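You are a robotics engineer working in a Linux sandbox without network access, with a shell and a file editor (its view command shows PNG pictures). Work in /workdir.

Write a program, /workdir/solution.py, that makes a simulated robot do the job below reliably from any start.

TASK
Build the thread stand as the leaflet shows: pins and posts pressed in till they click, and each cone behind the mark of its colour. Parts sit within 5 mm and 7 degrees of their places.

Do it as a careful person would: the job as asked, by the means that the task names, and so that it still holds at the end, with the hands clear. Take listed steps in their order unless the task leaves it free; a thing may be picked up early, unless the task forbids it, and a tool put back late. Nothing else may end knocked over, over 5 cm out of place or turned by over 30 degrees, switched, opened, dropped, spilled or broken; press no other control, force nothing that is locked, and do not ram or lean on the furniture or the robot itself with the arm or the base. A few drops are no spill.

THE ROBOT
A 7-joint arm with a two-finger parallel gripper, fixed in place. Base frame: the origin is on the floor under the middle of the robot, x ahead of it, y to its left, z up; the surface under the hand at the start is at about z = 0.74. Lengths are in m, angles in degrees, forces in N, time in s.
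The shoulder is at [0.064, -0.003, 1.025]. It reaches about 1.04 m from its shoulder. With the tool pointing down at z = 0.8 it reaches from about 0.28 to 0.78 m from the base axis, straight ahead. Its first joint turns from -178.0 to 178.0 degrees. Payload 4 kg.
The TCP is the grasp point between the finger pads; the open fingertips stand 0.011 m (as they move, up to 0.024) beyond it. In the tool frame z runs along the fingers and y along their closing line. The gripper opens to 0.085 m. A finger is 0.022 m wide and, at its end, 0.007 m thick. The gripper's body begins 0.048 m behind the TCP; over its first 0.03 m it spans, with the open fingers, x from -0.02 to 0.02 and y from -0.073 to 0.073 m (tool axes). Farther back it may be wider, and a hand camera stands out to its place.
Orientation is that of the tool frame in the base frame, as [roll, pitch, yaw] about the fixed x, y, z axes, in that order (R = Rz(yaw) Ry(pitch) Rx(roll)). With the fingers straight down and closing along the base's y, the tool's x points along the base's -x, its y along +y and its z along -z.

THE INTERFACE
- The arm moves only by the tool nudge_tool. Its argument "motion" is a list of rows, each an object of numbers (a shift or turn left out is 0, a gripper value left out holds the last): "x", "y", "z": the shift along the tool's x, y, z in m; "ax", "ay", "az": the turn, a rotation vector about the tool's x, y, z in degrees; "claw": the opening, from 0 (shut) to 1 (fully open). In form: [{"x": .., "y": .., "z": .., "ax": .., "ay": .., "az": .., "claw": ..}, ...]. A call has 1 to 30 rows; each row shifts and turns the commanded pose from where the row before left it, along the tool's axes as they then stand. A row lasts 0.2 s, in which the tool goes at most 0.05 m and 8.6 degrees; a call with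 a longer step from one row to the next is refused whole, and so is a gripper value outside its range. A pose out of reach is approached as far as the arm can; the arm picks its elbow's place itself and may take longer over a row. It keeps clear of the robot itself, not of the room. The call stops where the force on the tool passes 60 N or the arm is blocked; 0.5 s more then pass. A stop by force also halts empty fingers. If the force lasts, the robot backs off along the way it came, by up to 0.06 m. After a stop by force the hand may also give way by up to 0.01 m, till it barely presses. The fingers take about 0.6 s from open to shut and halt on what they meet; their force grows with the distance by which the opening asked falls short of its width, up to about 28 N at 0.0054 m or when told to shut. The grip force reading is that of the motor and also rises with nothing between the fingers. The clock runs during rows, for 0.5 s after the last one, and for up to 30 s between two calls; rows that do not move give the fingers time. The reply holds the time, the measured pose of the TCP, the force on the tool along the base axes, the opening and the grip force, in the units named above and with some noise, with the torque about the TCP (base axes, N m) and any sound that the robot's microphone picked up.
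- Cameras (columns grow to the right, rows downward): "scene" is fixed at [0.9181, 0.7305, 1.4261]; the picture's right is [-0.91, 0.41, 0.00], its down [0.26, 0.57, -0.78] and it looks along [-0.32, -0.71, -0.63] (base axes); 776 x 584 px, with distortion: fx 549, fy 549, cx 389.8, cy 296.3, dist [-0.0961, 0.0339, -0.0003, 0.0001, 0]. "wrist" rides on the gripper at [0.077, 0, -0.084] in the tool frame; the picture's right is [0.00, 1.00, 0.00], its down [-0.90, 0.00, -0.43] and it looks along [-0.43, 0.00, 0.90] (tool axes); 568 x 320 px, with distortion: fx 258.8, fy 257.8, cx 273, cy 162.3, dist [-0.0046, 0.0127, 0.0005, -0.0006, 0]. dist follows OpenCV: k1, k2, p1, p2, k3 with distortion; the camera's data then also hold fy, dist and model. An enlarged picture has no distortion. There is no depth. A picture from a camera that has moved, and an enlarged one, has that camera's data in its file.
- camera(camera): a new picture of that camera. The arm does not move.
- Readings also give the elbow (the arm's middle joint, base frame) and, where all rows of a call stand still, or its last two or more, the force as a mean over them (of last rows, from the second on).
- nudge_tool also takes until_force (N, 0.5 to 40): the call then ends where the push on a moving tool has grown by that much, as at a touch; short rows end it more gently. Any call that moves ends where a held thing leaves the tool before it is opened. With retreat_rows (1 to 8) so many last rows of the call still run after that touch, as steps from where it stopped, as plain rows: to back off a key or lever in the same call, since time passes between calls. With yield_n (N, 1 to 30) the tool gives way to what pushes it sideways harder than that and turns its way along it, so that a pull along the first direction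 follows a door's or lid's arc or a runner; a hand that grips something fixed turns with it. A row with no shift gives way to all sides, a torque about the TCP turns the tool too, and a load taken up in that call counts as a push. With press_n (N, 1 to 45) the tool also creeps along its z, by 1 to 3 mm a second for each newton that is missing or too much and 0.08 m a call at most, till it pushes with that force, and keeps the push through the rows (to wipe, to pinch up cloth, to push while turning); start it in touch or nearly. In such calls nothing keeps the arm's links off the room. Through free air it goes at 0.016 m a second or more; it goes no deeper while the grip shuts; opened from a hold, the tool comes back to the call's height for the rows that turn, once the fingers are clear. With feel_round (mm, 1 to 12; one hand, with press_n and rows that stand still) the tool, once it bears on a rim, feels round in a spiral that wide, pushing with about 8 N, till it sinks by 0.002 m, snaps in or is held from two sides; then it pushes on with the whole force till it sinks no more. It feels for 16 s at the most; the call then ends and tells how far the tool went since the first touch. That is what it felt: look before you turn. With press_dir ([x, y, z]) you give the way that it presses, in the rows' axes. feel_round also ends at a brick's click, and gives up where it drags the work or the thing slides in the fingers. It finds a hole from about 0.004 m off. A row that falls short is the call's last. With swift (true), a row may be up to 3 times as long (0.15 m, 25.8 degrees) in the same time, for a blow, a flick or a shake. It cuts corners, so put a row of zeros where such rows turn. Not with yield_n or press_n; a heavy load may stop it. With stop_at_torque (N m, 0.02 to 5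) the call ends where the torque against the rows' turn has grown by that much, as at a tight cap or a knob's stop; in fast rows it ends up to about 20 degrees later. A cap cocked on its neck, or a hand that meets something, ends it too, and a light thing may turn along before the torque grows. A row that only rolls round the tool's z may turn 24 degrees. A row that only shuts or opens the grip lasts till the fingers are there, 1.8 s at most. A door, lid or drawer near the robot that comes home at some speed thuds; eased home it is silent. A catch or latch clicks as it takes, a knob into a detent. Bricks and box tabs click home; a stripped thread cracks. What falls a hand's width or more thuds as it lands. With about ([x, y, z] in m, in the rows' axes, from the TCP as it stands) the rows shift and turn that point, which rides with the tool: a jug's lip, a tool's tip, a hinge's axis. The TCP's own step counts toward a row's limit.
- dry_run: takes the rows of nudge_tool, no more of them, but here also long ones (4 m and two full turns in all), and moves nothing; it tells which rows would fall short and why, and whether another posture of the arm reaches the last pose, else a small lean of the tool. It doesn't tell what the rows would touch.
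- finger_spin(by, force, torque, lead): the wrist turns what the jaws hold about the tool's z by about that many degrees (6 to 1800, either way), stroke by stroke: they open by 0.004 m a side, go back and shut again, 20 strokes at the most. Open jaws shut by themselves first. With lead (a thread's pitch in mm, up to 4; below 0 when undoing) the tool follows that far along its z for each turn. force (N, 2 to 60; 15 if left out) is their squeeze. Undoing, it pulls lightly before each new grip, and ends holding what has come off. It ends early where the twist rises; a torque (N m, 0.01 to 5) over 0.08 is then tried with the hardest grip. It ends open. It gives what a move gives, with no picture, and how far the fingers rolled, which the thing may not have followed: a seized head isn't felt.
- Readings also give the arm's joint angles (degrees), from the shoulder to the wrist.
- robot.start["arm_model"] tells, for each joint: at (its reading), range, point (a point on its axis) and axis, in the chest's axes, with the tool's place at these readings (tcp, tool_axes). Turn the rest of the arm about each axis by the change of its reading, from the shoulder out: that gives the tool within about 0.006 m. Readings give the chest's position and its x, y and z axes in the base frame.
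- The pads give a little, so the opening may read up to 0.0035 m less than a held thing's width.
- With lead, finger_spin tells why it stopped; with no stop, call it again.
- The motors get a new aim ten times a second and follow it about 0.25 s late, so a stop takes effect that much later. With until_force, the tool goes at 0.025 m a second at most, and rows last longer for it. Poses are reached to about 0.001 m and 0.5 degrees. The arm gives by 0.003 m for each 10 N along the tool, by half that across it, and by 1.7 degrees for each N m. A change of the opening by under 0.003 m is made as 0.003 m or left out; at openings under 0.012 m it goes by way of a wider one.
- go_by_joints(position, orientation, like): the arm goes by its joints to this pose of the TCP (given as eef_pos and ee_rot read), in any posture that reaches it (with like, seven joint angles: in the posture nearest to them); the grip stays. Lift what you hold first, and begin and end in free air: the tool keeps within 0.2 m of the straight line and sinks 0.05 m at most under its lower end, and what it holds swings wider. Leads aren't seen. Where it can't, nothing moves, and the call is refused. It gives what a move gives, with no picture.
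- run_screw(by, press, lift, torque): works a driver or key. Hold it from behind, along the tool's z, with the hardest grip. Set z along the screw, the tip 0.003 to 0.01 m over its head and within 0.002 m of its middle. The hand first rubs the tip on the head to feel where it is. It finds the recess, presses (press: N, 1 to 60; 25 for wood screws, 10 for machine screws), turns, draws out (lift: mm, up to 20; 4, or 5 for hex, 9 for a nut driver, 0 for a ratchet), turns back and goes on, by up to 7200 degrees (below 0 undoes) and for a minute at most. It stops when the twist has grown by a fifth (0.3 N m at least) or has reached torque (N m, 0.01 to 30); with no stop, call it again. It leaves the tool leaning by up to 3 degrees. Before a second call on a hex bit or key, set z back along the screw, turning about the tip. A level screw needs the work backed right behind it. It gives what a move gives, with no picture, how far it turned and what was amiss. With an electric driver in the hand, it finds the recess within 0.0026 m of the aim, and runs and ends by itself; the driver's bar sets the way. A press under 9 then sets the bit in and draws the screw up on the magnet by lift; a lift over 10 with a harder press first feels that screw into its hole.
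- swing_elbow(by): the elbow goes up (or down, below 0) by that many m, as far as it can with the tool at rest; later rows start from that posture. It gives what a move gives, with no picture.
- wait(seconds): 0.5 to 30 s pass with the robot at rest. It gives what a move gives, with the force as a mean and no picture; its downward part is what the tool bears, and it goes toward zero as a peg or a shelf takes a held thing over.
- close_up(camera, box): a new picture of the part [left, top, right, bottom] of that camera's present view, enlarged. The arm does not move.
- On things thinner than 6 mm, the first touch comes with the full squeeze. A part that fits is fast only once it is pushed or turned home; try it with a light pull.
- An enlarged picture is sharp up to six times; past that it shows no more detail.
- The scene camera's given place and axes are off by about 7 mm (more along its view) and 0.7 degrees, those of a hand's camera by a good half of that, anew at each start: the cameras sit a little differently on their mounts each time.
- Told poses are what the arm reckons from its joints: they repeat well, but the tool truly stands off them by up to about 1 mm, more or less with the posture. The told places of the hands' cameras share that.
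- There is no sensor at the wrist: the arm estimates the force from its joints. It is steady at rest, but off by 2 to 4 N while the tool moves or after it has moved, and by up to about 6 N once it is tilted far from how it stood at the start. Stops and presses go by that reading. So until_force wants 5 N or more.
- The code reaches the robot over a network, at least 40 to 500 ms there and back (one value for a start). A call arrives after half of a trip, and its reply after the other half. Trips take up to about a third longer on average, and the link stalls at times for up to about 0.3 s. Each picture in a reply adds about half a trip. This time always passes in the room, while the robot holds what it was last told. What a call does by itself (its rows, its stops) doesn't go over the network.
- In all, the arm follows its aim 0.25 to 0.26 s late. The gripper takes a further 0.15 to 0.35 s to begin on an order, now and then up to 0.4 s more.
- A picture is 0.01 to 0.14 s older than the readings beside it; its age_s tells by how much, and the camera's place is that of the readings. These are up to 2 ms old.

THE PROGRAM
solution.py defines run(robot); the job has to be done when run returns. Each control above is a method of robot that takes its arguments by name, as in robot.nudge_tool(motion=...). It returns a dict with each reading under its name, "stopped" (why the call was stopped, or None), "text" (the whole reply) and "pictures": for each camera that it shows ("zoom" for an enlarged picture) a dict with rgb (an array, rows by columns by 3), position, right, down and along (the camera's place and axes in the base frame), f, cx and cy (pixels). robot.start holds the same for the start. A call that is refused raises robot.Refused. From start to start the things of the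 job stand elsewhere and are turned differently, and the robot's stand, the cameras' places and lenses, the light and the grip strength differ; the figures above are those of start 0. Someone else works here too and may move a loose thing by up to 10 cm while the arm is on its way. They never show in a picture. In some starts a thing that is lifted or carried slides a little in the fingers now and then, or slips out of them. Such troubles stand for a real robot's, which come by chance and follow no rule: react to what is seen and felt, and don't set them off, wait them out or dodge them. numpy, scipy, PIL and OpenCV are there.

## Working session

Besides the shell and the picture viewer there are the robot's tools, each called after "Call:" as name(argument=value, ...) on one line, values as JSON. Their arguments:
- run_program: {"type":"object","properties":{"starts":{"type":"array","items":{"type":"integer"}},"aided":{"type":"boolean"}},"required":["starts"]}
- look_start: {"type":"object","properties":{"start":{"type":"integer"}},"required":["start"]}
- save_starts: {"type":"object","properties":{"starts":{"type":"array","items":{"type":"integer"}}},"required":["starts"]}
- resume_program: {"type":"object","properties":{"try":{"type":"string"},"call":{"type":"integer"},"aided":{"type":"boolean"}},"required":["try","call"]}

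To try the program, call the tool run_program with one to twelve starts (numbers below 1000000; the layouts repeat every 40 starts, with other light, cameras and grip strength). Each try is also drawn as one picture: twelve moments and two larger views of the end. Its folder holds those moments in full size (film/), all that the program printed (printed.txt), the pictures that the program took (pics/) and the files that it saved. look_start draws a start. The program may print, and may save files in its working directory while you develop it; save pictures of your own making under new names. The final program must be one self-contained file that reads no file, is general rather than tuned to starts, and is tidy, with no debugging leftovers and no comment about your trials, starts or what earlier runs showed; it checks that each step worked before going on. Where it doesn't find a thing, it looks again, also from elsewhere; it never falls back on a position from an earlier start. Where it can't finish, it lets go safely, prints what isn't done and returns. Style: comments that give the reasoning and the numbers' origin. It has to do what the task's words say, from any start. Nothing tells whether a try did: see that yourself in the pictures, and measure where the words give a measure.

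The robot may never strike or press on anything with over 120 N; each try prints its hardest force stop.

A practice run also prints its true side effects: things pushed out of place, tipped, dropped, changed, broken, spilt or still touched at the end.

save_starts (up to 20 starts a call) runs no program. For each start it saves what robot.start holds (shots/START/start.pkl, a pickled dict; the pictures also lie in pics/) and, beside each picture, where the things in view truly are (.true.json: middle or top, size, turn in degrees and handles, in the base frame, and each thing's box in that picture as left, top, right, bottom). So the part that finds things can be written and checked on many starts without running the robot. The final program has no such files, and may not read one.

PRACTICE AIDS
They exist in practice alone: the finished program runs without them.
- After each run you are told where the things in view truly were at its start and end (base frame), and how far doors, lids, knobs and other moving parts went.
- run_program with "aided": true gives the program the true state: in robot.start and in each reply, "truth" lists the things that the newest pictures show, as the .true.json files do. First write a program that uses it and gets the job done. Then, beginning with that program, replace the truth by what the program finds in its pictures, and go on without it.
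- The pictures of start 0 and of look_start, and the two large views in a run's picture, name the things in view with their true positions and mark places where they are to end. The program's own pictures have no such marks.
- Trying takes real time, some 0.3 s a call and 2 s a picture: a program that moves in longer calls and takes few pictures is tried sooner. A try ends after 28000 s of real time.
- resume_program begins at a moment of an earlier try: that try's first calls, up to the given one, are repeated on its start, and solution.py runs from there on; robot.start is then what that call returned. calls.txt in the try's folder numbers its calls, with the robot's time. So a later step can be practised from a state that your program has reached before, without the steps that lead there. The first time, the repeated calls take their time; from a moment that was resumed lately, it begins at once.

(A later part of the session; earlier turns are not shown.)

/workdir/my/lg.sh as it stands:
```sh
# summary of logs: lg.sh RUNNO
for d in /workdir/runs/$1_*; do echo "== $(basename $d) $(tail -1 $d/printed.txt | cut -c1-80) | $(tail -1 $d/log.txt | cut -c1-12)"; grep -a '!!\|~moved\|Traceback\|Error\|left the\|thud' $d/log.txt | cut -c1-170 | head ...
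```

Call:
run_program(starts=[200,201,202,203,204,205,206,207,208,209,210,211])

```text
start 200: the program ran to its end; ended at 638 s after 342 calls; force stops 0; side effects: none; picture: runs/022_start200/film.png
truly, at the start (base frame, m): thread stand base middle [0.75, -0.01, 0.751], turned 90.0 degrees; felted saucer middle [0.75, -0.225, 0.753], turned 90.0 degrees; cone holder middle [0.75, 0.247, 0.768], turned 90.0 degrees; red overlocker cone middle [0.66, 0.327, 0.803], turned 90.0 degrees; felted saucer middle [0.66, -0.225, 0.753], turned 90.0 degrees; cone holder middle [0.66, 0.247, 0.768], turned 90.0 degrees; yellow overlocker cone middle [0.57, 0.327, 0.803], turned 90.0 degrees; felted saucer middle [0.57, -0.225, 0.753], turned 90.0 degrees; cone holder middle [0.57, 0.247, 0.768], turned 90.0 degrees; blue overlocker cone middle [0.75, 0.327, 0.803], turned 90.0 degrees; thread guide middle [0.66, -0.365, 0.761], turned 180.0 degrees; spool pin middle [0.75, 0.187, 0.81], turned 90.0 degrees; spool pin middle [0.66, 0.187, 0.81], turned 90.0 degrees; spool pin middle [0.57, 0.187, 0.81], turned 90.0 degrees; tall post middle [0.69, -0.305, 0.864], turned 90.0 degrees; tall post middle [0.59, -0.305, 0.864], turned 90.0 degrees
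truly, at the end (base frame, m): thread stand base middle [0.689, -0.01, 0.751], turned 90.0 degrees; felted saucer middle [0.686, 0.068, 0.767], turned 105.0 degrees; red overlocker cone middle [0.684, -0.088, 0.828], turned 61.0 degrees; felted saucer middle [0.684, -0.01, 0.767], turned 105.0 degrees; cone holder middle [0.684, -0.009, 0.793], turned 61.0 degrees; yellow overlocker cone middle [0.615, 0.203, 0.771], turned 17.0 degrees; felted saucer middle [0.685, -0.088, 0.767], turned 140.0 degrees; blue overlocker cone middle [0.686, 0.068, 0.828], turned 60.0 degrees; thread guide middle [0.66, -0.365, 0.761], turned 180.0 degrees; spool pin middle [0.684, -0.009, 0.811], turned 75.0 degrees; spool pin middle [0.686, 0.068, 0.811], turned 75.0 degrees; spool pin middle [0.685, -0.088, 0.811], turned 75.0 degrees; tall post middle [0.69, -0.305, 0.864], turned 90.0 degrees; tall post middle [0.59, -0.305, 0.864], turned 90.0 degrees; thread stand leaflet middle [0.389, 0.02, 0.873], turned 90.0 degrees
Stopped, because the yellow cone is not to be had. Not in place: yellow cone, post, post, guide.

start 201: the program ran to its end; ended at 568 s after 411 calls; force stops 0; side effects: none; picture: runs/022_start201/film.png
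truly, at the start (base frame, m): thread stand base middle [0.75, -0.01, 0.751], turned 90.0 degrees; felted saucer middle [0.75, -0.225, 0.753], turned 90.0 degrees; cone holder middle [0.75, 0.247, 0.768], turned 90.0 degrees; red overlocker cone middle [0.66, 0.327, 0.803], turned 90.0 degrees; felted saucer middle [0.66, -0.225, 0.753], turned 90.0 degrees; cone holder middle [0.66, 0.247, 0.768], turned 90.0 degrees; yellow overlocker cone middle [0.57, 0.327, 0.803], turned 90.0 degrees; felted saucer middle [0.57, -0.225, 0.753], turned 90.0 degrees; cone holder middle [0.57, 0.247, 0.768], turned 90.0 degrees; blue overlocker cone middle [0.75, 0.327, 0.803], turned 90.0 degrees; thread guide middle [0.66, -0.365, 0.761], turned 180.0 degrees; spool pin middle [0.75, 0.187, 0.81], turned 90.0 degrees; spool pin middle [0.66, 0.187, 0.81], turned 90.0 degrees; spool pin middle [0.57, 0.187, 0.81], turned 90.0 degrees; tall post middle [0.69, -0.305, 0.864], turned 90.0 degrees; tall post middle [0.59, -0.305, 0.864], turned 90.0 degrees
truly, at the end (base frame, m): thread stand base middle [0.689, -0.01, 0.751], turned 90.0 degrees; felted saucer middle [0.685, 0.067, 0.767], turned 105.0 degrees; red overlocker cone middle [0.684, -0.09, 0.828], turned 60.0 degrees; felted saucer middle [0.684, -0.01, 0.767], turned 105.0 degrees; cone holder middle [0.685, -0.011, 0.793], turned 59.0 degrees; yellow overlocker cone middle [0.684, -0.011, 0.828], turned 50.0 degrees; felted saucer middle [0.685, -0.089, 0.767], turned 125.0 degrees; blue overlocker cone middle [0.685, 0.069, 0.828], turned 49.0 degrees; thread guide middle [0.684, -0.01, 0.968], turned 90.0 degrees; spool pin middle [0.685, -0.011, 0.811], turned 75.0 degrees; spool pin middle [0.685, 0.068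, 0.811], turned 75.0 degrees; spool pin middle [0.685, -0.089, 0.811], turned 75.0 degrees; tall post middle [0.685, -0.145, 0.865], turned 120.0 degrees; tall post middle [0.685, 0.125, 0.865], turned 120.0 degrees; thread stand leaflet middle [0.388, -0.046, 0.873], turned 88.0 degrees
The thread stand is built.

start 202: the program ran to its end; ended at 633 s after 421 calls; force stops 0; side effects: none; picture: runs/022_start202/film.png
truly, at the start (base frame, m): thread stand base middle [0.75, -0.01, 0.751], turned 90.0 degrees; felted saucer middle [0.75, -0.225, 0.753], turned 90.0 degrees; cone holder middle [0.75, 0.247, 0.768], turned 90.0 degrees; red overlocker cone middle [0.66, 0.327, 0.803], turned 90.0 degrees; felted saucer middle [0.66, -0.225, 0.753], turned 90.0 degrees; cone holder middle [0.66, 0.247, 0.768], turned 90.0 degrees; yellow overlocker cone middle [0.57, 0.327, 0.803], turned 90.0 degrees; felted saucer middle [0.57, -0.225, 0.753], turned 90.0 degrees; cone holder middle [0.57, 0.247, 0.768], turned 90.0 degrees; blue overlocker cone middle [0.75, 0.327, 0.803], turned 90.0 degrees; thread guide middle [0.66, -0.365, 0.761], turned 180.0 degrees; spool pin middle [0.75, 0.187, 0.81], turned 90.0 degrees; spool pin middle [0.66, 0.187, 0.81], turned 90.0 degrees; spool pin middle [0.57, 0.187, 0.81], turned 90.0 degrees; tall post middle [0.69, -0.305, 0.864], turned 90.0 degrees; tall post middle [0.59, -0.305, 0.864], turned 90.0 degrees
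truly, at the end (base frame, m): thread stand base middle [0.688, -0.01, 0.751], turned 90.0 degrees; felted saucer middle [0.684, 0.068, 0.767], turned 106.0 degrees; red overlocker cone middle [0.685, -0.089, 0.828], turned 60.0 degrees; felted saucer middle [0.684, -0.011, 0.767], turned 105.0 degrees; cone holder middle [0.685, -0.011, 0.793], turned 60.0 degrees; yellow overlocker cone middle [0.685, -0.011, 0.828], turned 50.0 degrees; felted saucer middle [0.684, -0.089, 0.767], turned 140.0 degrees; blue overlocker cone middle [0.684, 0.068, 0.828], turned 49.0 degrees; thread guide middle [0.684, -0.01, 0.968], turned 90.0 degrees; spool pin middle [0.685, -0.01, 0.811], turned 75.0 degrees; spool pin middle [0.684, 0.067, 0.811], turned 75.0 degrees; spool pin middle [0.684, -0.088, 0.811], turned 75.0 degrees; tall post middle [0.684, -0.145, 0.865], turned 120.0 degrees; tall post middle [0.683, 0.125, 0.865], turned 121.0 degrees; thread stand leaflet middle [0.394, 0.035, 0.873], turned 91.0 degrees
The thread stand is built.

start 203: the program ran to its end; ended at 719 s after 398 calls; force stops 0; side effects: none; picture: runs/022_start203/film.png
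truly, at the start (base frame, m): thread stand base middle [0.75, -0.01, 0.751], turned 90.0 degrees; felted saucer middle [0.75, -0.225, 0.753], turned 90.0 degrees; cone holder middle [0.75, 0.247, 0.768], turned 90.0 degrees; red overlocker cone middle [0.66, 0.327, 0.803], turned 90.0 degrees; felted saucer middle [0.66, -0.225, 0.753], turned 90.0 degrees; cone holder middle [0.66, 0.247, 0.768], turned 90.0 degrees; yellow overlocker cone middle [0.57, 0.327, 0.803], turned 90.0 degrees; felted saucer middle [0.57, -0.225, 0.753], turned 90.0 degrees; cone holder middle [0.57, 0.247, 0.768], turned 90.0 degrees; blue overlocker cone middle [0.75, 0.327, 0.803], turned 90.0 degrees; thread guide middle [0.66, -0.365, 0.761], turned 180.0 degrees; spool pin middle [0.75, 0.187, 0.81], turned 90.0 degrees; spool pin middle [0.66, 0.187, 0.81], turned 90.0 degrees; spool pin middle [0.57, 0.187, 0.81], turned 90.0 degrees; tall post middle [0.69, -0.305, 0.864], turned 90.0 degrees; tall post middle [0.59, -0.305, 0.864], turned 90.0 degrees
truly, at the end (base frame, m): thread stand base middle [0.689, -0.01, 0.751], turned 90.0 degrees; felted saucer middle [0.686, 0.068, 0.767], turned 105.0 degrees; red overlocker cone middle [0.684, -0.089, 0.828], turned 60.0 degrees; felted saucer middle [0.686, -0.01, 0.767], turned 105.0 degrees; cone holder middle [0.686, -0.01, 0.793], turned 60.0 degrees; yellow overlocker cone middle [0.687, -0.01, 0.828], turned 49.0 degrees; felted saucer middle [0.686, -0.088, 0.767], turned 140.0 degrees; blue overlocker cone middle [0.685, 0.068, 0.828], turned 50.0 degrees; thread guide middle [0.686, -0.01, 0.968], turned 90.0 degrees; spool pin middle [0.686, -0.01, 0.811], turned 75.0 degrees; spool pin middle [0.685, 0.068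, 0.811], turned 75.0 degrees; spool pin middle [0.685, -0.088, 0.811], turned 75.0 degrees; tall post middle [0.685, -0.145, 0.865], turned 120.0 degrees; tall post middle [0.685, 0.125, 0.865], turned 120.0 degrees; thread stand leaflet middle [0.388, -0.091, 0.873], turned 90.0 degrees
The thread stand is built.

start 204: the program ran to its end; ended at 616 s after 448 calls; force stops 0; side effects: none; picture: runs/022_start204/film.png
truly, at the start (base frame, m): thread stand base middle [0.75, -0.01, 0.751], turned 90.0 degrees; felted saucer middle [0.75, -0.225, 0.753], turned 90.0 degrees; cone holder middle [0.75, 0.247, 0.768], turned 90.0 degrees; red overlocker cone middle [0.66, 0.327, 0.803], turned 90.0 degrees; felted saucer middle [0.66, -0.225, 0.753], turned 90.0 degrees; cone holder middle [0.66, 0.247, 0.768], turned 90.0 degrees; yellow overlocker cone middle [0.57, 0.327, 0.803], turned 90.0 degrees; felted saucer middle [0.57, -0.225, 0.753], turned 90.0 degrees; cone holder middle [0.57, 0.247, 0.768], turned 90.0 degrees; blue overlocker cone middle [0.75, 0.327, 0.803], turned 90.0 degrees; thread guide middle [0.66, -0.365, 0.761], turned 180.0 degrees; spool pin middle [0.75, 0.187, 0.81], turned 90.0 degrees; spool pin middle [0.66, 0.187, 0.81], turned 90.0 degrees; spool pin middle [0.57, 0.187, 0.81], turned 90.0 degrees; tall post middle [0.69, -0.305, 0.864], turned 90.0 degrees; tall post middle [0.59, -0.305, 0.864], turned 90.0 degrees
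truly, at the end (base frame, m): thread stand base middle [0.689, -0.01, 0.751], turned 90.0 degrees; felted saucer middle [0.686, 0.068, 0.767], turned 105.0 degrees; red overlocker cone middle [0.684, -0.087, 0.828], turned 60.0 degrees; felted saucer middle [0.684, -0.01, 0.767], turned 105.0 degrees; cone holder middle [0.686, -0.011, 0.793], turned 58.0 degrees; yellow overlocker cone middle [0.686, -0.011, 0.828], turned 66.0 degrees; felted saucer middle [0.685, -0.087, 0.767], turned 140.0 degrees; blue overlocker cone middle [0.686, 0.068, 0.828], turned 50.0 degrees; thread guide middle [0.685, -0.01, 0.968], turned 90.0 degrees; spool pin middle [0.685, -0.01, 0.811], turned 74.0 degrees; spool pin middle [0.685, 0.068, 0.811], turned 75.0 degrees; spool pin middle [0.685, -0.088, 0.811], turned 75.0 degrees; tall post middle [0.684, -0.145, 0.865], turned 120.0 degrees; tall post middle [0.685, 0.125, 0.865], turned 120.0 degrees; thread stand leaflet middle [0.385, -0.006, 0.873], turned 90.0 degrees
The thread stand is built.

start 205: the program ran to its end; ended at 607 s after 413 calls; force stops 0; side effects: none; picture: runs/022_start205/film.png
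truly, at the start (base frame, m): thread stand base middle [0.75, -0.01, 0.751], turned 90.0 degrees; felted saucer middle [0.75, -0.225, 0.753], turned 90.0 degrees; cone holder middle [0.75, 0.247, 0.768], turned 90.0 degrees; red overlocker cone middle [0.66, 0.327, 0.803], turned 90.0 degrees; felted saucer middle [0.66, -0.225, 0.753], turned 90.0 degrees; cone holder middle [0.66, 0.247, 0.768], turned 90.0 degrees; yellow overlocker cone middle [0.57, 0.327, 0.803], turned 90.0 degrees; felted saucer middle [0.57, -0.225, 0.753], turned 90.0 degrees; cone holder middle [0.57, 0.247, 0.768], turned 90.0 degrees; blue overlocker cone middle [0.75, 0.327, 0.803], turned 90.0 degrees; thread guide middle [0.66, -0.365, 0.761], turned 180.0 degrees; spool pin middle [0.75, 0.187, 0.81], turned 90.0 degrees; spool pin middle [0.66, 0.187, 0.81], turned 90.0 degrees; spool pin middle [0.57, 0.187, 0.81], turned 90.0 degrees; tall post middle [0.69, -0.305, 0.864], turned 90.0 degrees; tall post middle [0.59, -0.305, 0.864], turned 90.0 degrees
truly, at the end (base frame, m): thread stand base middle [0.686, -0.01, 0.751], turned 90.0 degrees; felted saucer middle [0.683, 0.068, 0.767], turned 105.0 degrees; red overlocker cone middle [0.681, -0.089, 0.828], turned 60.0 degrees; felted saucer middle [0.683, -0.01, 0.767], turned 105.0 degrees; cone holder middle [0.684, -0.01, 0.793], turned 61.0 degrees; yellow overlocker cone middle [0.684, -0.01, 0.828], turned 49.0 degrees; felted saucer middle [0.683, -0.088, 0.767], turned 140.0 degrees; blue overlocker cone middle [0.683, 0.069, 0.828], turned 50.0 degrees; thread guide middle [0.682, -0.01, 0.968], turned 89.0 degrees; spool pin middle [0.683, -0.011, 0.811], turned 75.0 degrees; spool pin middle [0.683, 0.068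, 0.811], turned 75.0 degrees; spool pin middle [0.682, -0.089, 0.812], turned 75.0 degrees; tall post middle [0.682, -0.145, 0.865], turned 120.0 degrees; tall post middle [0.683, 0.125, 0.865], turned 120.0 degrees; thread stand leaflet middle [0.391, -0.004, 0.873], turned 88.0 degrees
The thread stand is built.

start 206: the program ran to its end; ended at 646 s after 413 calls; force stops 0; side effects: none; picture: runs/022_start206/film.png
truly, at the start (base frame, m): thread stand base middle [0.761, -0.007, 0.751], turned 88.0 degrees; felted saucer middle [0.75, -0.225, 0.753], turned 90.0 degrees; cone holder middle [0.75, 0.247, 0.768], turned 90.0 degrees; red overlocker cone middle [0.66, 0.327, 0.803], turned 90.0 degrees; felted saucer middle [0.66, -0.225, 0.753], turned 90.0 degrees; cone holder middle [0.66, 0.247, 0.768], turned 90.0 degrees; yellow overlocker cone middle [0.57, 0.327, 0.803], turned 90.0 degrees; felted saucer middle [0.57, -0.225, 0.753], turned 90.0 degrees; cone holder middle [0.57, 0.247, 0.768], turned 90.0 degrees; blue overlocker cone middle [0.75, 0.327, 0.803], turned 90.0 degrees; thread guide middle [0.66, -0.365, 0.761], turned 180.0 degrees; spool pin middle [0.75, 0.187, 0.81], turned 90.0 degrees; spool pin middle [0.66, 0.187, 0.81], turned 90.0 degrees; spool pin middle [0.57, 0.187, 0.81], turned 90.0 degrees; tall post middle [0.69, -0.305, 0.864], turned 90.0 degrees; tall post middle [0.59, -0.305, 0.864], turned 90.0 degrees
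truly, at the end (base frame, m): thread stand base middle [0.689, -0.006, 0.751], turned 90.0 degrees; felted saucer middle [0.687, 0.072, 0.767], turned 105.0 degrees; red overlocker cone middle [0.685, -0.086, 0.828], turned 60.0 degrees; felted saucer middle [0.685, -0.007, 0.767], turned 105.0 degrees; cone holder middle [0.686, -0.007, 0.793], turned 60.0 degrees; yellow overlocker cone middle [0.686, -0.007, 0.828], turned 49.0 degrees; felted saucer middle [0.686, -0.085, 0.767], turned 125.0 degrees; blue overlocker cone middle [0.686, 0.072, 0.828], turned 50.0 degrees; thread guide middle [0.685, -0.007, 0.968], turned 89.0 degrees; spool pin middle [0.686, -0.007, 0.811], turned 75.0 degrees; spool pin middle [0.686, 0.072, 0.811], turned 75.0 degrees; spool pin middle [0.685, -0.085, 0.811], turned 75.0 degrees; tall post middle [0.685, -0.141, 0.865], turned 120.0 degrees; tall post middle [0.686, 0.129, 0.865], turned 120.0 degrees; thread stand leaflet middle [0.385, -0.01, 0.873], turned 90.0 degrees
The thread stand is built.

start 207: the program ran to its end; ended at 736 s after 410 calls; force stops 0; side effects: none; picture: runs/022_start207/film.png
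truly, at the start (base frame, m): thread stand base middle [0.75, -0.01, 0.751], turned 90.0 degrees; felted saucer middle [0.75, -0.225, 0.753], turned 90.0 degrees; cone holder middle [0.749, 0.255, 0.768], turned 92.0 degrees; red overlocker cone middle [0.656, 0.332, 0.803], turned 92.0 degrees; felted saucer middle [0.66, -0.225, 0.753], turned 90.0 degrees; cone holder middle [0.659, 0.252, 0.768], turned 92.0 degrees; yellow overlocker cone middle [0.566, 0.329, 0.803], turned 92.0 degrees; felted saucer middle [0.57, -0.225, 0.753], turned 90.0 degrees; cone holder middle [0.569, 0.249, 0.768], turned 92.0 degrees; blue overlocker cone middle [0.746, 0.335, 0.803], turned 92.0 degrees; thread guide middle [0.66, -0.365, 0.761], turned 180.0 degrees; spool pin middle [0.751, 0.195, 0.81], turned 92.0 degrees; spool pin middle [0.661, 0.192, 0.81], turned 92.0 degrees; spool pin middle [0.571, 0.189, 0.81], turned 92.0 degrees; tall post middle [0.69, -0.305, 0.864], turned 90.0 degrees; tall post middle [0.59, -0.305, 0.864], turned 90.0 degrees
truly, at the end (base frame, m): thread stand base middle [0.689, -0.01, 0.751], turned 90.0 degrees; felted saucer middle [0.686, 0.067, 0.767], turned 105.0 degrees; red overlocker cone middle [0.685, -0.087, 0.828], turned 62.0 degrees; felted saucer middle [0.686, -0.01, 0.767], turned 105.0 degrees; cone holder middle [0.685, -0.011, 0.793], turned 62.0 degrees; yellow overlocker cone middle [0.684, -0.011, 0.828], turned 52.0 degrees; felted saucer middle [0.686, -0.088, 0.767], turned 140.0 degrees; blue overlocker cone middle [0.684, 0.067, 0.828], turned 52.0 degrees; thread guide middle [0.685, -0.011, 0.968], turned 90.0 degrees; spool pin middle [0.685, 0.067, 0.811], turned 77.0 degrees; spool pin middle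 [0.685, -0.011, 0.811], turned 77.0 degrees; spool pin middle [0.685, -0.088, 0.811], turned 76.0 degrees; tall post middle [0.686, -0.145, 0.865], turned 120.0 degrees; tall post middle [0.685, 0.125, 0.865], turned 120.0 degrees; thread stand leaflet middle [0.385, -0.01, 0.873], turned 90.0 degrees
The thread stand is built.

start 208: the program ran to its end; ended at 765 s after 453 calls; force stops 0; side effects: none; picture: runs/022_start208/film.png
truly, at the start (base frame, m): thread stand base middle [0.772, -0.009, 0.751], turned 88.0 degrees; felted saucer middle [0.75, -0.225, 0.753], turned 90.0 degrees; cone holder middle [0.75, 0.247, 0.768], turned 90.0 degrees; red overlocker cone middle [0.66, 0.327, 0.803], turned 90.0 degrees; felted saucer middle [0.66, -0.225, 0.753], turned 90.0 degrees; cone holder middle [0.66, 0.247, 0.768], turned 90.0 degrees; yellow overlocker cone middle [0.57, 0.327, 0.803], turned 90.0 degrees; felted saucer middle [0.57, -0.225, 0.753], turned 90.0 degrees; cone holder middle [0.57, 0.247, 0.768], turned 90.0 degrees; blue overlocker cone middle [0.75, 0.327, 0.803], turned 90.0 degrees; thread guide middle [0.66, -0.365, 0.761], turned 180.0 degrees; spool pin middle [0.75, 0.187, 0.81], turned 90.0 degrees; spool pin middle [0.66, 0.187, 0.81], turned 90.0 degrees; spool pin middle [0.57, 0.187, 0.81], turned 90.0 degrees; tall post middle [0.69, -0.305, 0.864], turned 90.0 degrees; tall post middle [0.59, -0.305, 0.864], turned 90.0 degrees
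truly, at the end (base frame, m): thread stand base middle [0.689, -0.009, 0.751], turned 90.0 degrees; felted saucer middle [0.684, 0.069, 0.767], turned 105.0 degrees; red overlocker cone middle [0.685, -0.086, 0.828], turned 59.0 degrees; felted saucer middle [0.685, -0.009, 0.767], turned 105.0 degrees; cone holder middle [0.685, -0.009, 0.793], turned 65.0 degrees; yellow overlocker cone middle [0.685, -0.009, 0.828], turned 50.0 degrees; felted saucer middle [0.684, -0.086, 0.767], turned 140.0 degrees; blue overlocker cone middle [0.685, 0.069, 0.828], turned 52.0 degrees; thread guide middle [0.684, -0.009, 0.968], turned 90.0 degrees; spool pin middle [0.685, -0.009, 0.811], turned 75.0 degrees; spool pin middle [0.685, 0.07, 0.811], turned 75.0 degrees; spool pin middle [0.685, -0.086, 0.812], turned 75.0 degrees; tall post middle [0.684, -0.144, 0.865], turned 119.0 degrees; tall post middle [0.685, 0.126, 0.865], turned 120.0 degrees; thread stand leaflet middle [0.387, -0.004, 0.873], turned 90.0 degrees
The thread stand is built.

start 209: the program ran to its end; ended at 698 s after 408 calls; force stops 0; side effects: none; picture: runs/022_start209/film.png
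truly, at the start (base frame, m): thread stand base middle [0.75, -0.01, 0.751], turned 90.0 degrees; felted saucer middle [0.75, -0.225, 0.753], turned 90.0 degrees; cone holder middle [0.75, 0.247, 0.768], turned 90.0 degrees; red overlocker cone middle [0.66, 0.327, 0.803], turned 90.0 degrees; felted saucer middle [0.66, -0.225, 0.753], turned 90.0 degrees; cone holder middle [0.66, 0.247, 0.768], turned 90.0 degrees; yellow overlocker cone middle [0.57, 0.327, 0.803], turned 90.0 degrees; felted saucer middle [0.57, -0.225, 0.753], turned 90.0 degrees; cone holder middle [0.57, 0.247, 0.768], turned 90.0 degrees; blue overlocker cone middle [0.75, 0.327, 0.803], turned 90.0 degrees; thread guide middle [0.66, -0.365, 0.761], turned 180.0 degrees; spool pin middle [0.75, 0.187, 0.81], turned 90.0 degrees; spool pin middle [0.66, 0.187, 0.81], turned 90.0 degrees; spool pin middle [0.57, 0.187, 0.81], turned 90.0 degrees; tall post middle [0.69, -0.305, 0.864], turned 90.0 degrees; tall post middle [0.59, -0.305, 0.864], turned 90.0 degrees
truly, at the end (base frame, m): thread stand base middle [0.689, -0.01, 0.751], turned 90.0 degrees; felted saucer middle [0.685, 0.068, 0.767], turned 105.0 degrees; red overlocker cone middle [0.684, -0.087, 0.828], turned 60.0 degrees; felted saucer middle [0.685, -0.01, 0.767], turned 105.0 degrees; cone holder middle [0.686, -0.01, 0.793], turned 60.0 degrees; yellow overlocker cone middle [0.686, -0.01, 0.828], turned 50.0 degrees; felted saucer middle [0.684, -0.088, 0.767], turned 140.0 degrees; blue overlocker cone middle [0.684, 0.068, 0.828], turned 50.0 degrees; thread guide middle [0.685, -0.01, 0.968], turned 89.0 degrees; spool pin middle [0.685, -0.01, 0.811], turned 75.0 degrees; spool pin middle [0.685, 0.068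, 0.811], turned 75.0 degrees; spool pin middle [0.684, -0.087, 0.811], turned 75.0 degrees; tall post middle [0.684, -0.145, 0.865], turned 120.0 degrees; tall post middle [0.685, 0.125, 0.865], turned 120.0 degrees; thread stand leaflet middle [0.39, -0.001, 0.873], turned 90.0 degrees
The thread stand is built.

start 210: the program ran to its end; ended at 752 s after 438 calls; force stops 0; side effects: none; picture: runs/022_start210/film.png
truly, at the start (base frame, m): thread stand base middle [0.75, -0.01, 0.751], turned 90.0 degrees; felted saucer middle [0.75, -0.225, 0.753], turned 90.0 degrees; cone holder middle [0.75, 0.247, 0.768], turned 90.0 degrees; red overlocker cone middle [0.66, 0.327, 0.803], turned 90.0 degrees; felted saucer middle [0.66, -0.225, 0.753], turned 90.0 degrees; cone holder middle [0.66, 0.247, 0.768], turned 90.0 degrees; yellow overlocker cone middle [0.57, 0.327, 0.803], turned 90.0 degrees; felted saucer middle [0.57, -0.225, 0.753], turned 90.0 degrees; cone holder middle [0.57, 0.247, 0.768], turned 90.0 degrees; blue overlocker cone middle [0.75, 0.327, 0.803], turned 90.0 degrees; thread guide middle [0.66, -0.365, 0.761], turned 180.0 degrees; spool pin middle [0.75, 0.187, 0.81], turned 90.0 degrees; spool pin middle [0.66, 0.187, 0.81], turned 90.0 degrees; spool pin middle [0.57, 0.187, 0.81], turned 90.0 degrees; tall post middle [0.69, -0.305, 0.864], turned 90.0 degrees; tall post middle [0.59, -0.305, 0.864], turned 90.0 degrees
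truly, at the end (base frame, m): thread stand base middle [0.69, -0.01, 0.751], turned 90.0 degrees; felted saucer middle [0.686, 0.068, 0.767], turned 105.0 degrees; red overlocker cone middle [0.687, -0.089, 0.828], turned 70.0 degrees; felted saucer middle [0.686, -0.011, 0.767], turned 105.0 degrees; cone holder middle [0.686, -0.01, 0.793], turned 67.0 degrees; yellow overlocker cone middle [0.685, -0.009, 0.828], turned 49.0 degrees; felted saucer middle [0.686, -0.089, 0.767], turned 140.0 degrees; blue overlocker cone middle [0.686, 0.068, 0.828], turned 52.0 degrees; thread guide middle [0.686, -0.011, 0.968], turned 90.0 degrees; spool pin middle [0.686, -0.01, 0.812], turned 75.0 degrees; spool pin middle [0.686, 0.068, 0.811], turned 75.0 degrees; spool pin middle [0.686, -0.089, 0.811], turned 75.0 degrees; tall post middle [0.686, -0.145, 0.865], turned 113.0 degrees; tall post middle [0.686, 0.125, 0.865], turned 120.0 degrees; thread stand leaflet middle [0.391, 0.007, 0.873], turned 89.0 degrees
The thread stand is built.

start 211: the program ran to its end; ended at 602 s after 444 calls; force stops 0; side effects: none; picture: runs/022_start211/film.png
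truly, at the start (base frame, m): thread stand base middle [0.772, -0.009, 0.751], turned 94.0 degrees; felted saucer middle [0.75, -0.225, 0.753], turned 90.0 degrees; cone holder middle [0.75, 0.247, 0.768], turned 90.0 degrees; red overlocker cone middle [0.66, 0.327, 0.803], turned 90.0 degrees; felted saucer middle [0.66, -0.225, 0.753], turned 90.0 degrees; cone holder middle [0.66, 0.247, 0.768], turned 90.0 degrees; yellow overlocker cone middle [0.57, 0.327, 0.803], turned 90.0 degrees; felted saucer middle [0.57, -0.225, 0.753], turned 90.0 degrees; cone holder middle [0.57, 0.247, 0.768], turned 90.0 degrees; blue overlocker cone middle [0.75, 0.327, 0.803], turned 90.0 degrees; thread guide middle [0.66, -0.365, 0.761], turned 180.0 degrees; spool pin middle [0.75, 0.187, 0.81], turned 90.0 degrees; spool pin middle [0.66, 0.187, 0.81], turned 90.0 degrees; spool pin middle [0.57, 0.187, 0.81], turned 90.0 degrees; tall post middle [0.69, -0.305, 0.864], turned 90.0 degrees; tall post middle [0.59, -0.305, 0.864], turned 90.0 degrees
truly, at the end (base frame, m): thread stand base middle [0.689, -0.008, 0.751], turned 90.0 degrees; felted saucer middle [0.686, 0.07, 0.767], turned 105.0 degrees; red overlocker cone middle [0.686, -0.085, 0.828], turned 60.0 degrees; felted saucer middle [0.686, -0.008, 0.767], turned 105.0 degrees; cone holder middle [0.685, -0.009, 0.793], turned 59.0 degrees; yellow overlocker cone middle [0.685, -0.009, 0.828], turned 50.0 degrees; felted saucer middle [0.685, -0.086, 0.767], turned 140.0 degrees; blue overlocker cone middle [0.685, 0.069, 0.828], turned 50.0 degrees; thread guide middle [0.685, -0.009, 0.968], turned 90.0 degrees; spool pin middle [0.685, -0.009, 0.811], turned 75.0 degrees; spool pin middle [0.686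, 0.069, 0.811], turned 75.0 degrees; spool pin middle [0.685, -0.085, 0.811], turned 75.0 degrees; tall post middle [0.684, -0.143, 0.865], turned 120.0 degrees; tall post middle [0.686, 0.127, 0.865], turned 120.0 degrees; thread stand leaflet middle [0.388, 0.006, 0.873], turned 89.0 degrees
The thread stand is built.
```

```bash
cd /workdir/my; sh lg.sh 022 6 | cut -c1-150; echo; grep -a -n 'left the' ../runs/022_start200/log.txt | head -3; L=$(grep -a -n 'left the\|slipped' ../runs/022_start200/log.txt | head -1 | cut -d: -f1); sed -n "$((L-2)),\$p" ../runs/022_start200/log.txt | grep -av 'find_bar\|examine_socket\|measure_rod' | cut -c1-190 | head -40
```

```text
== 022_start200 Stopped, because the yellow cone is not to be had. Not in place: yellow cone, po |   634 c341 i
  520 c285    . stopped in row 6: the held thing left the tool; the commanded pose is now the measured one  [0.5923, 0.2045, 0.9214] F [0.3, 1.2, -0.4
  520 c285 !! insert it slipped out of the fingers [0.5923 0.2045 0.9214] [-6.5, 35.3, -44.5, 99.7, 51.0, 37.9, -49.1]
== 022_start201 The thread stand is built. |   566 c410 i
== 022_start202 The thread stand is built. |   631 c420 i
  363 c243 !! take it is no longer where it was [0.7463 0.2438 0.8382] [-3.8, 58.1, -42.1, 74.9, 52.3, 33.2, -22.1]
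== 022_start203 The thread stand is built. |   716 c397 i
== 022_start204 The thread stand is built. |   614 c447 i
  422 c304 !! insert it sticks on the way down [ 0.6814 -0.008   0.8745] [-12.8, 39.7, -23.2, 93.2, 42.2, 30.4, -45.8]
  445 c324 !! insert it sticks on the way down [ 0.6792 -0.0095  0.9106] [14.3, 31.5, 15.6, 109.1, 67.5, 0.9, -81.0]
== 022_start205 The thread stand is built. |   605 c412 i
== 022_start206 The thread stand is built. |   643 c412 i
== 022_start207 The thread stand is built. |   733 c409 i
== 022_start208 The thread stand is built. |   762 c452 i
  217 c135    . stopped in row 5: the held thing left the tool; the commanded pose is now the measured one  [0.7443, -0.2233, 0.9209] F [0.3, 0.5, 1.3
  217 c135 !! insert it slipped out of the fingers [ 0.7443 -0.2233  0.9209] [-35.9, 47.3, -33.4, 74.0, 38.3, 37.2, -22.2]
  396 c237 !! take it is no longer where it was [0.6541 0.2432 0.8383] [-5.4, 49.8, -42.1, 95.6, 68.5, 25.6, -45.8]
  507 c300    . stopped in row 5: the held thing left the tool; the commanded pose is now the measured one ['heard: thud'] [0.6568, 0.3252, 0.9945] F 
  507 c300 !! insert it slipped out of the fingers [0.6568 0.3252 0.9945] [3.3, 45.7, -52.7, 69.6, 46.2, 57.6, -26.5]
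== 022_start209 The thread stand is built. |   695 c407 i
== 022_start210 The thread stand is built. |   749 c437 i
  475 c278    . stopped in row 7: the held thing left the tool; the commanded pose is now the measured one ['heard: thud'] [0.6522, 0.2007, 0.9973] F 
  475 c278 !! insert it slipped out of the fingers [0.6522 0.2007 0.9973] [-9.7, 36.7, -48.0, 82.5, 38.6, 49.2, -25.2]
== 022_start211 The thread stand is built. |   600 c443 i
  474 c335 !! take it is no longer where it was [ 0.5897 -0.3048  1.011 ] [-53.0, 34.9, -41.0, 76.7, 30.1, 57.8, -21.1]
  482 c346 !! take it is no longer where it was [ 0.5898 -0.3048  1.0099] [-53.4, 35.2, -41.7, 76.7, 30.4, 57.8, -21.0]
  491 c357 !! take it is no longer where it was [ 0.5898 -0.305   1.01  ] [-53.0, 35.0, -40.9, 76.7, 29.9, 57.6, -20.7]

151:  520 c285    . stopped in row 6: the held thing left the tool; the commanded pose is now the measured one  [0.5923, 0.2045, 0.9214] F [0.3, 1.2, -0.4] w 0.0
  509 c281  f102 measure_loose yellow cone q 0.97 [0.5704 0.3261 0.7475] d [ 0.1 -0.1 -0.1] lean 0.2 
  518 c284 take True yaw 30 t0 25 w 0.0423 [6.9, 42.9, -43.0, 96.8, 58.2, 35.7, -50.1] cpu 0.3
  520 c285    . stopped in row 6: the held thing left the tool; the commanded pose is now the measured one  [0.5923, 0.2045, 0.9214] F [0.3, 1.2, -0.4] w 0.0
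  520 c285 !! insert it slipped out of the fingers [0.5923 0.2045 0.9214] [-6.5, 35.3, -44.5, 99.7, 51.0, 37.9, -49.1]
  526 c289 survey (0.55, 0.28) gui(660,-368) soc(689,-308) pos(689,-308) soc(590,-308) pos(590,-308) soc(659,186) soc(749,186) soc(570,187) blu(750,326) cpu 0.5
  539 c295  e103 examine yellow cone False 0.53 0.31 3 [0.6154 0.2016 0.7728] lean 94 
  543 c297 survey (0.55, 0.0) gui(660,-368) soc(689,-308) pos(689,-308) soc(590,-308) pos(590,-308) soc(659,186) soc(749,186) soc(570,187) blu(750,326) cpu 0.5
  556 c303  e104 examine yellow cone True 0.79 0.39 3 [0.6145 0.2034 0.7734] lean 95 
  556 c303 look_for yellow cone [0.6145 0.2034 0.7734] cpu 9.1
  561 c305 survey (0.55, 0.0) gui(660,-368) soc(689,-308) pos(689,-308) soc(590,-308) pos(590,-308) soc(659,186) soc(749,186) soc(570,187) blu(750,326) cpu 0.5
  574 c311  e105 examine yellow cone True 0.80 0.40 3 [0.6147 0.2032 0.773 ] lean 95 
  574 c311 look_for yellow cone [0.6147 0.2032 0.773 ] cpu 4.5
  574 c311 install yellow cone 0.0 [-35.3, 17.4, -55.6, 96.9, 27.3, 51.0, -29.3] cpu 14.0
  580 c313  f106 measure_loose blue cone q 0.97 [0.7508 0.3259 0.747 ] d [ 1.2  0.6 -1. ] lean 0.2 
  583 c315  f107 measure_loose blue cone q 0.96 [0.7507 0.3257 0.7471] d [-0.1 -0.1  0.1] lean 0.2 
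  591 c318 take True yaw 30 t0 25 w 0.0429 [7.1, 61.7, -46.3, 56.4, 49.3, 52.3, -19.2] cpu 0.3
  596 c321  f108 check_base base q 0.93 [ 0.6883 -0.0103  0.74  ] d [-0.2  0.7  0. ] lean 0.0 
  596 c322  f109 sight holder q 0.81 [0.6858 0.0665 0.773 ] d [ 0.9 -1.2  0. ] lean 0.0 
  596 c323  f110 measure_held blue cone q 0.96 [0.6457 0.0677 0.907 ] d [1.1 1.1 0.5] lean 0.2 
  596 c323  f111 measure_held blue cone q 0.96 [0.6457 0.0677 0.9071] d [ 1.1  1.1 10.5] lean 0.2 
  611 c329    . touch  [0.6831, 0.0663, 0.8647] F [-0.9, -0.3, 0.1] w 0.0429
  611 c329 insert 0.078 yaw 0  cpu 0.3
  616 c333  f112 is_seated blue cone q 0.97 [0.6866 0.0668 0.7725] d [ 1.7 -0.9 -0.5] lean 0.0 
  616 c333 install blue cone 0.078 [-16.6, 38.5, -40.7, 89.4, 46.4, 42.0, -42.8] cpu 0.9
  620 c335 survey (0.55, 0.0) gui(660,-368) soc(689,-308) pos(689,-308) soc(590,-308) pos(590,-308) soc(659,186) soc(749,186) soc(570,187) cpu 0.5
  634 c341  e113 examine yellow cone True 0.59 0.32 3 [0.6153 0.2018 0.7725] lean 94 
  634 c341 look_for yellow cone [0.6153 0.2018 0.7725] cpu 4.6
  634 c341 install yellow cone 0.0 [-37.4, 18.5, -58.7, 96.9, 29.2, 51.5, -30.5] cpu 4.7
```

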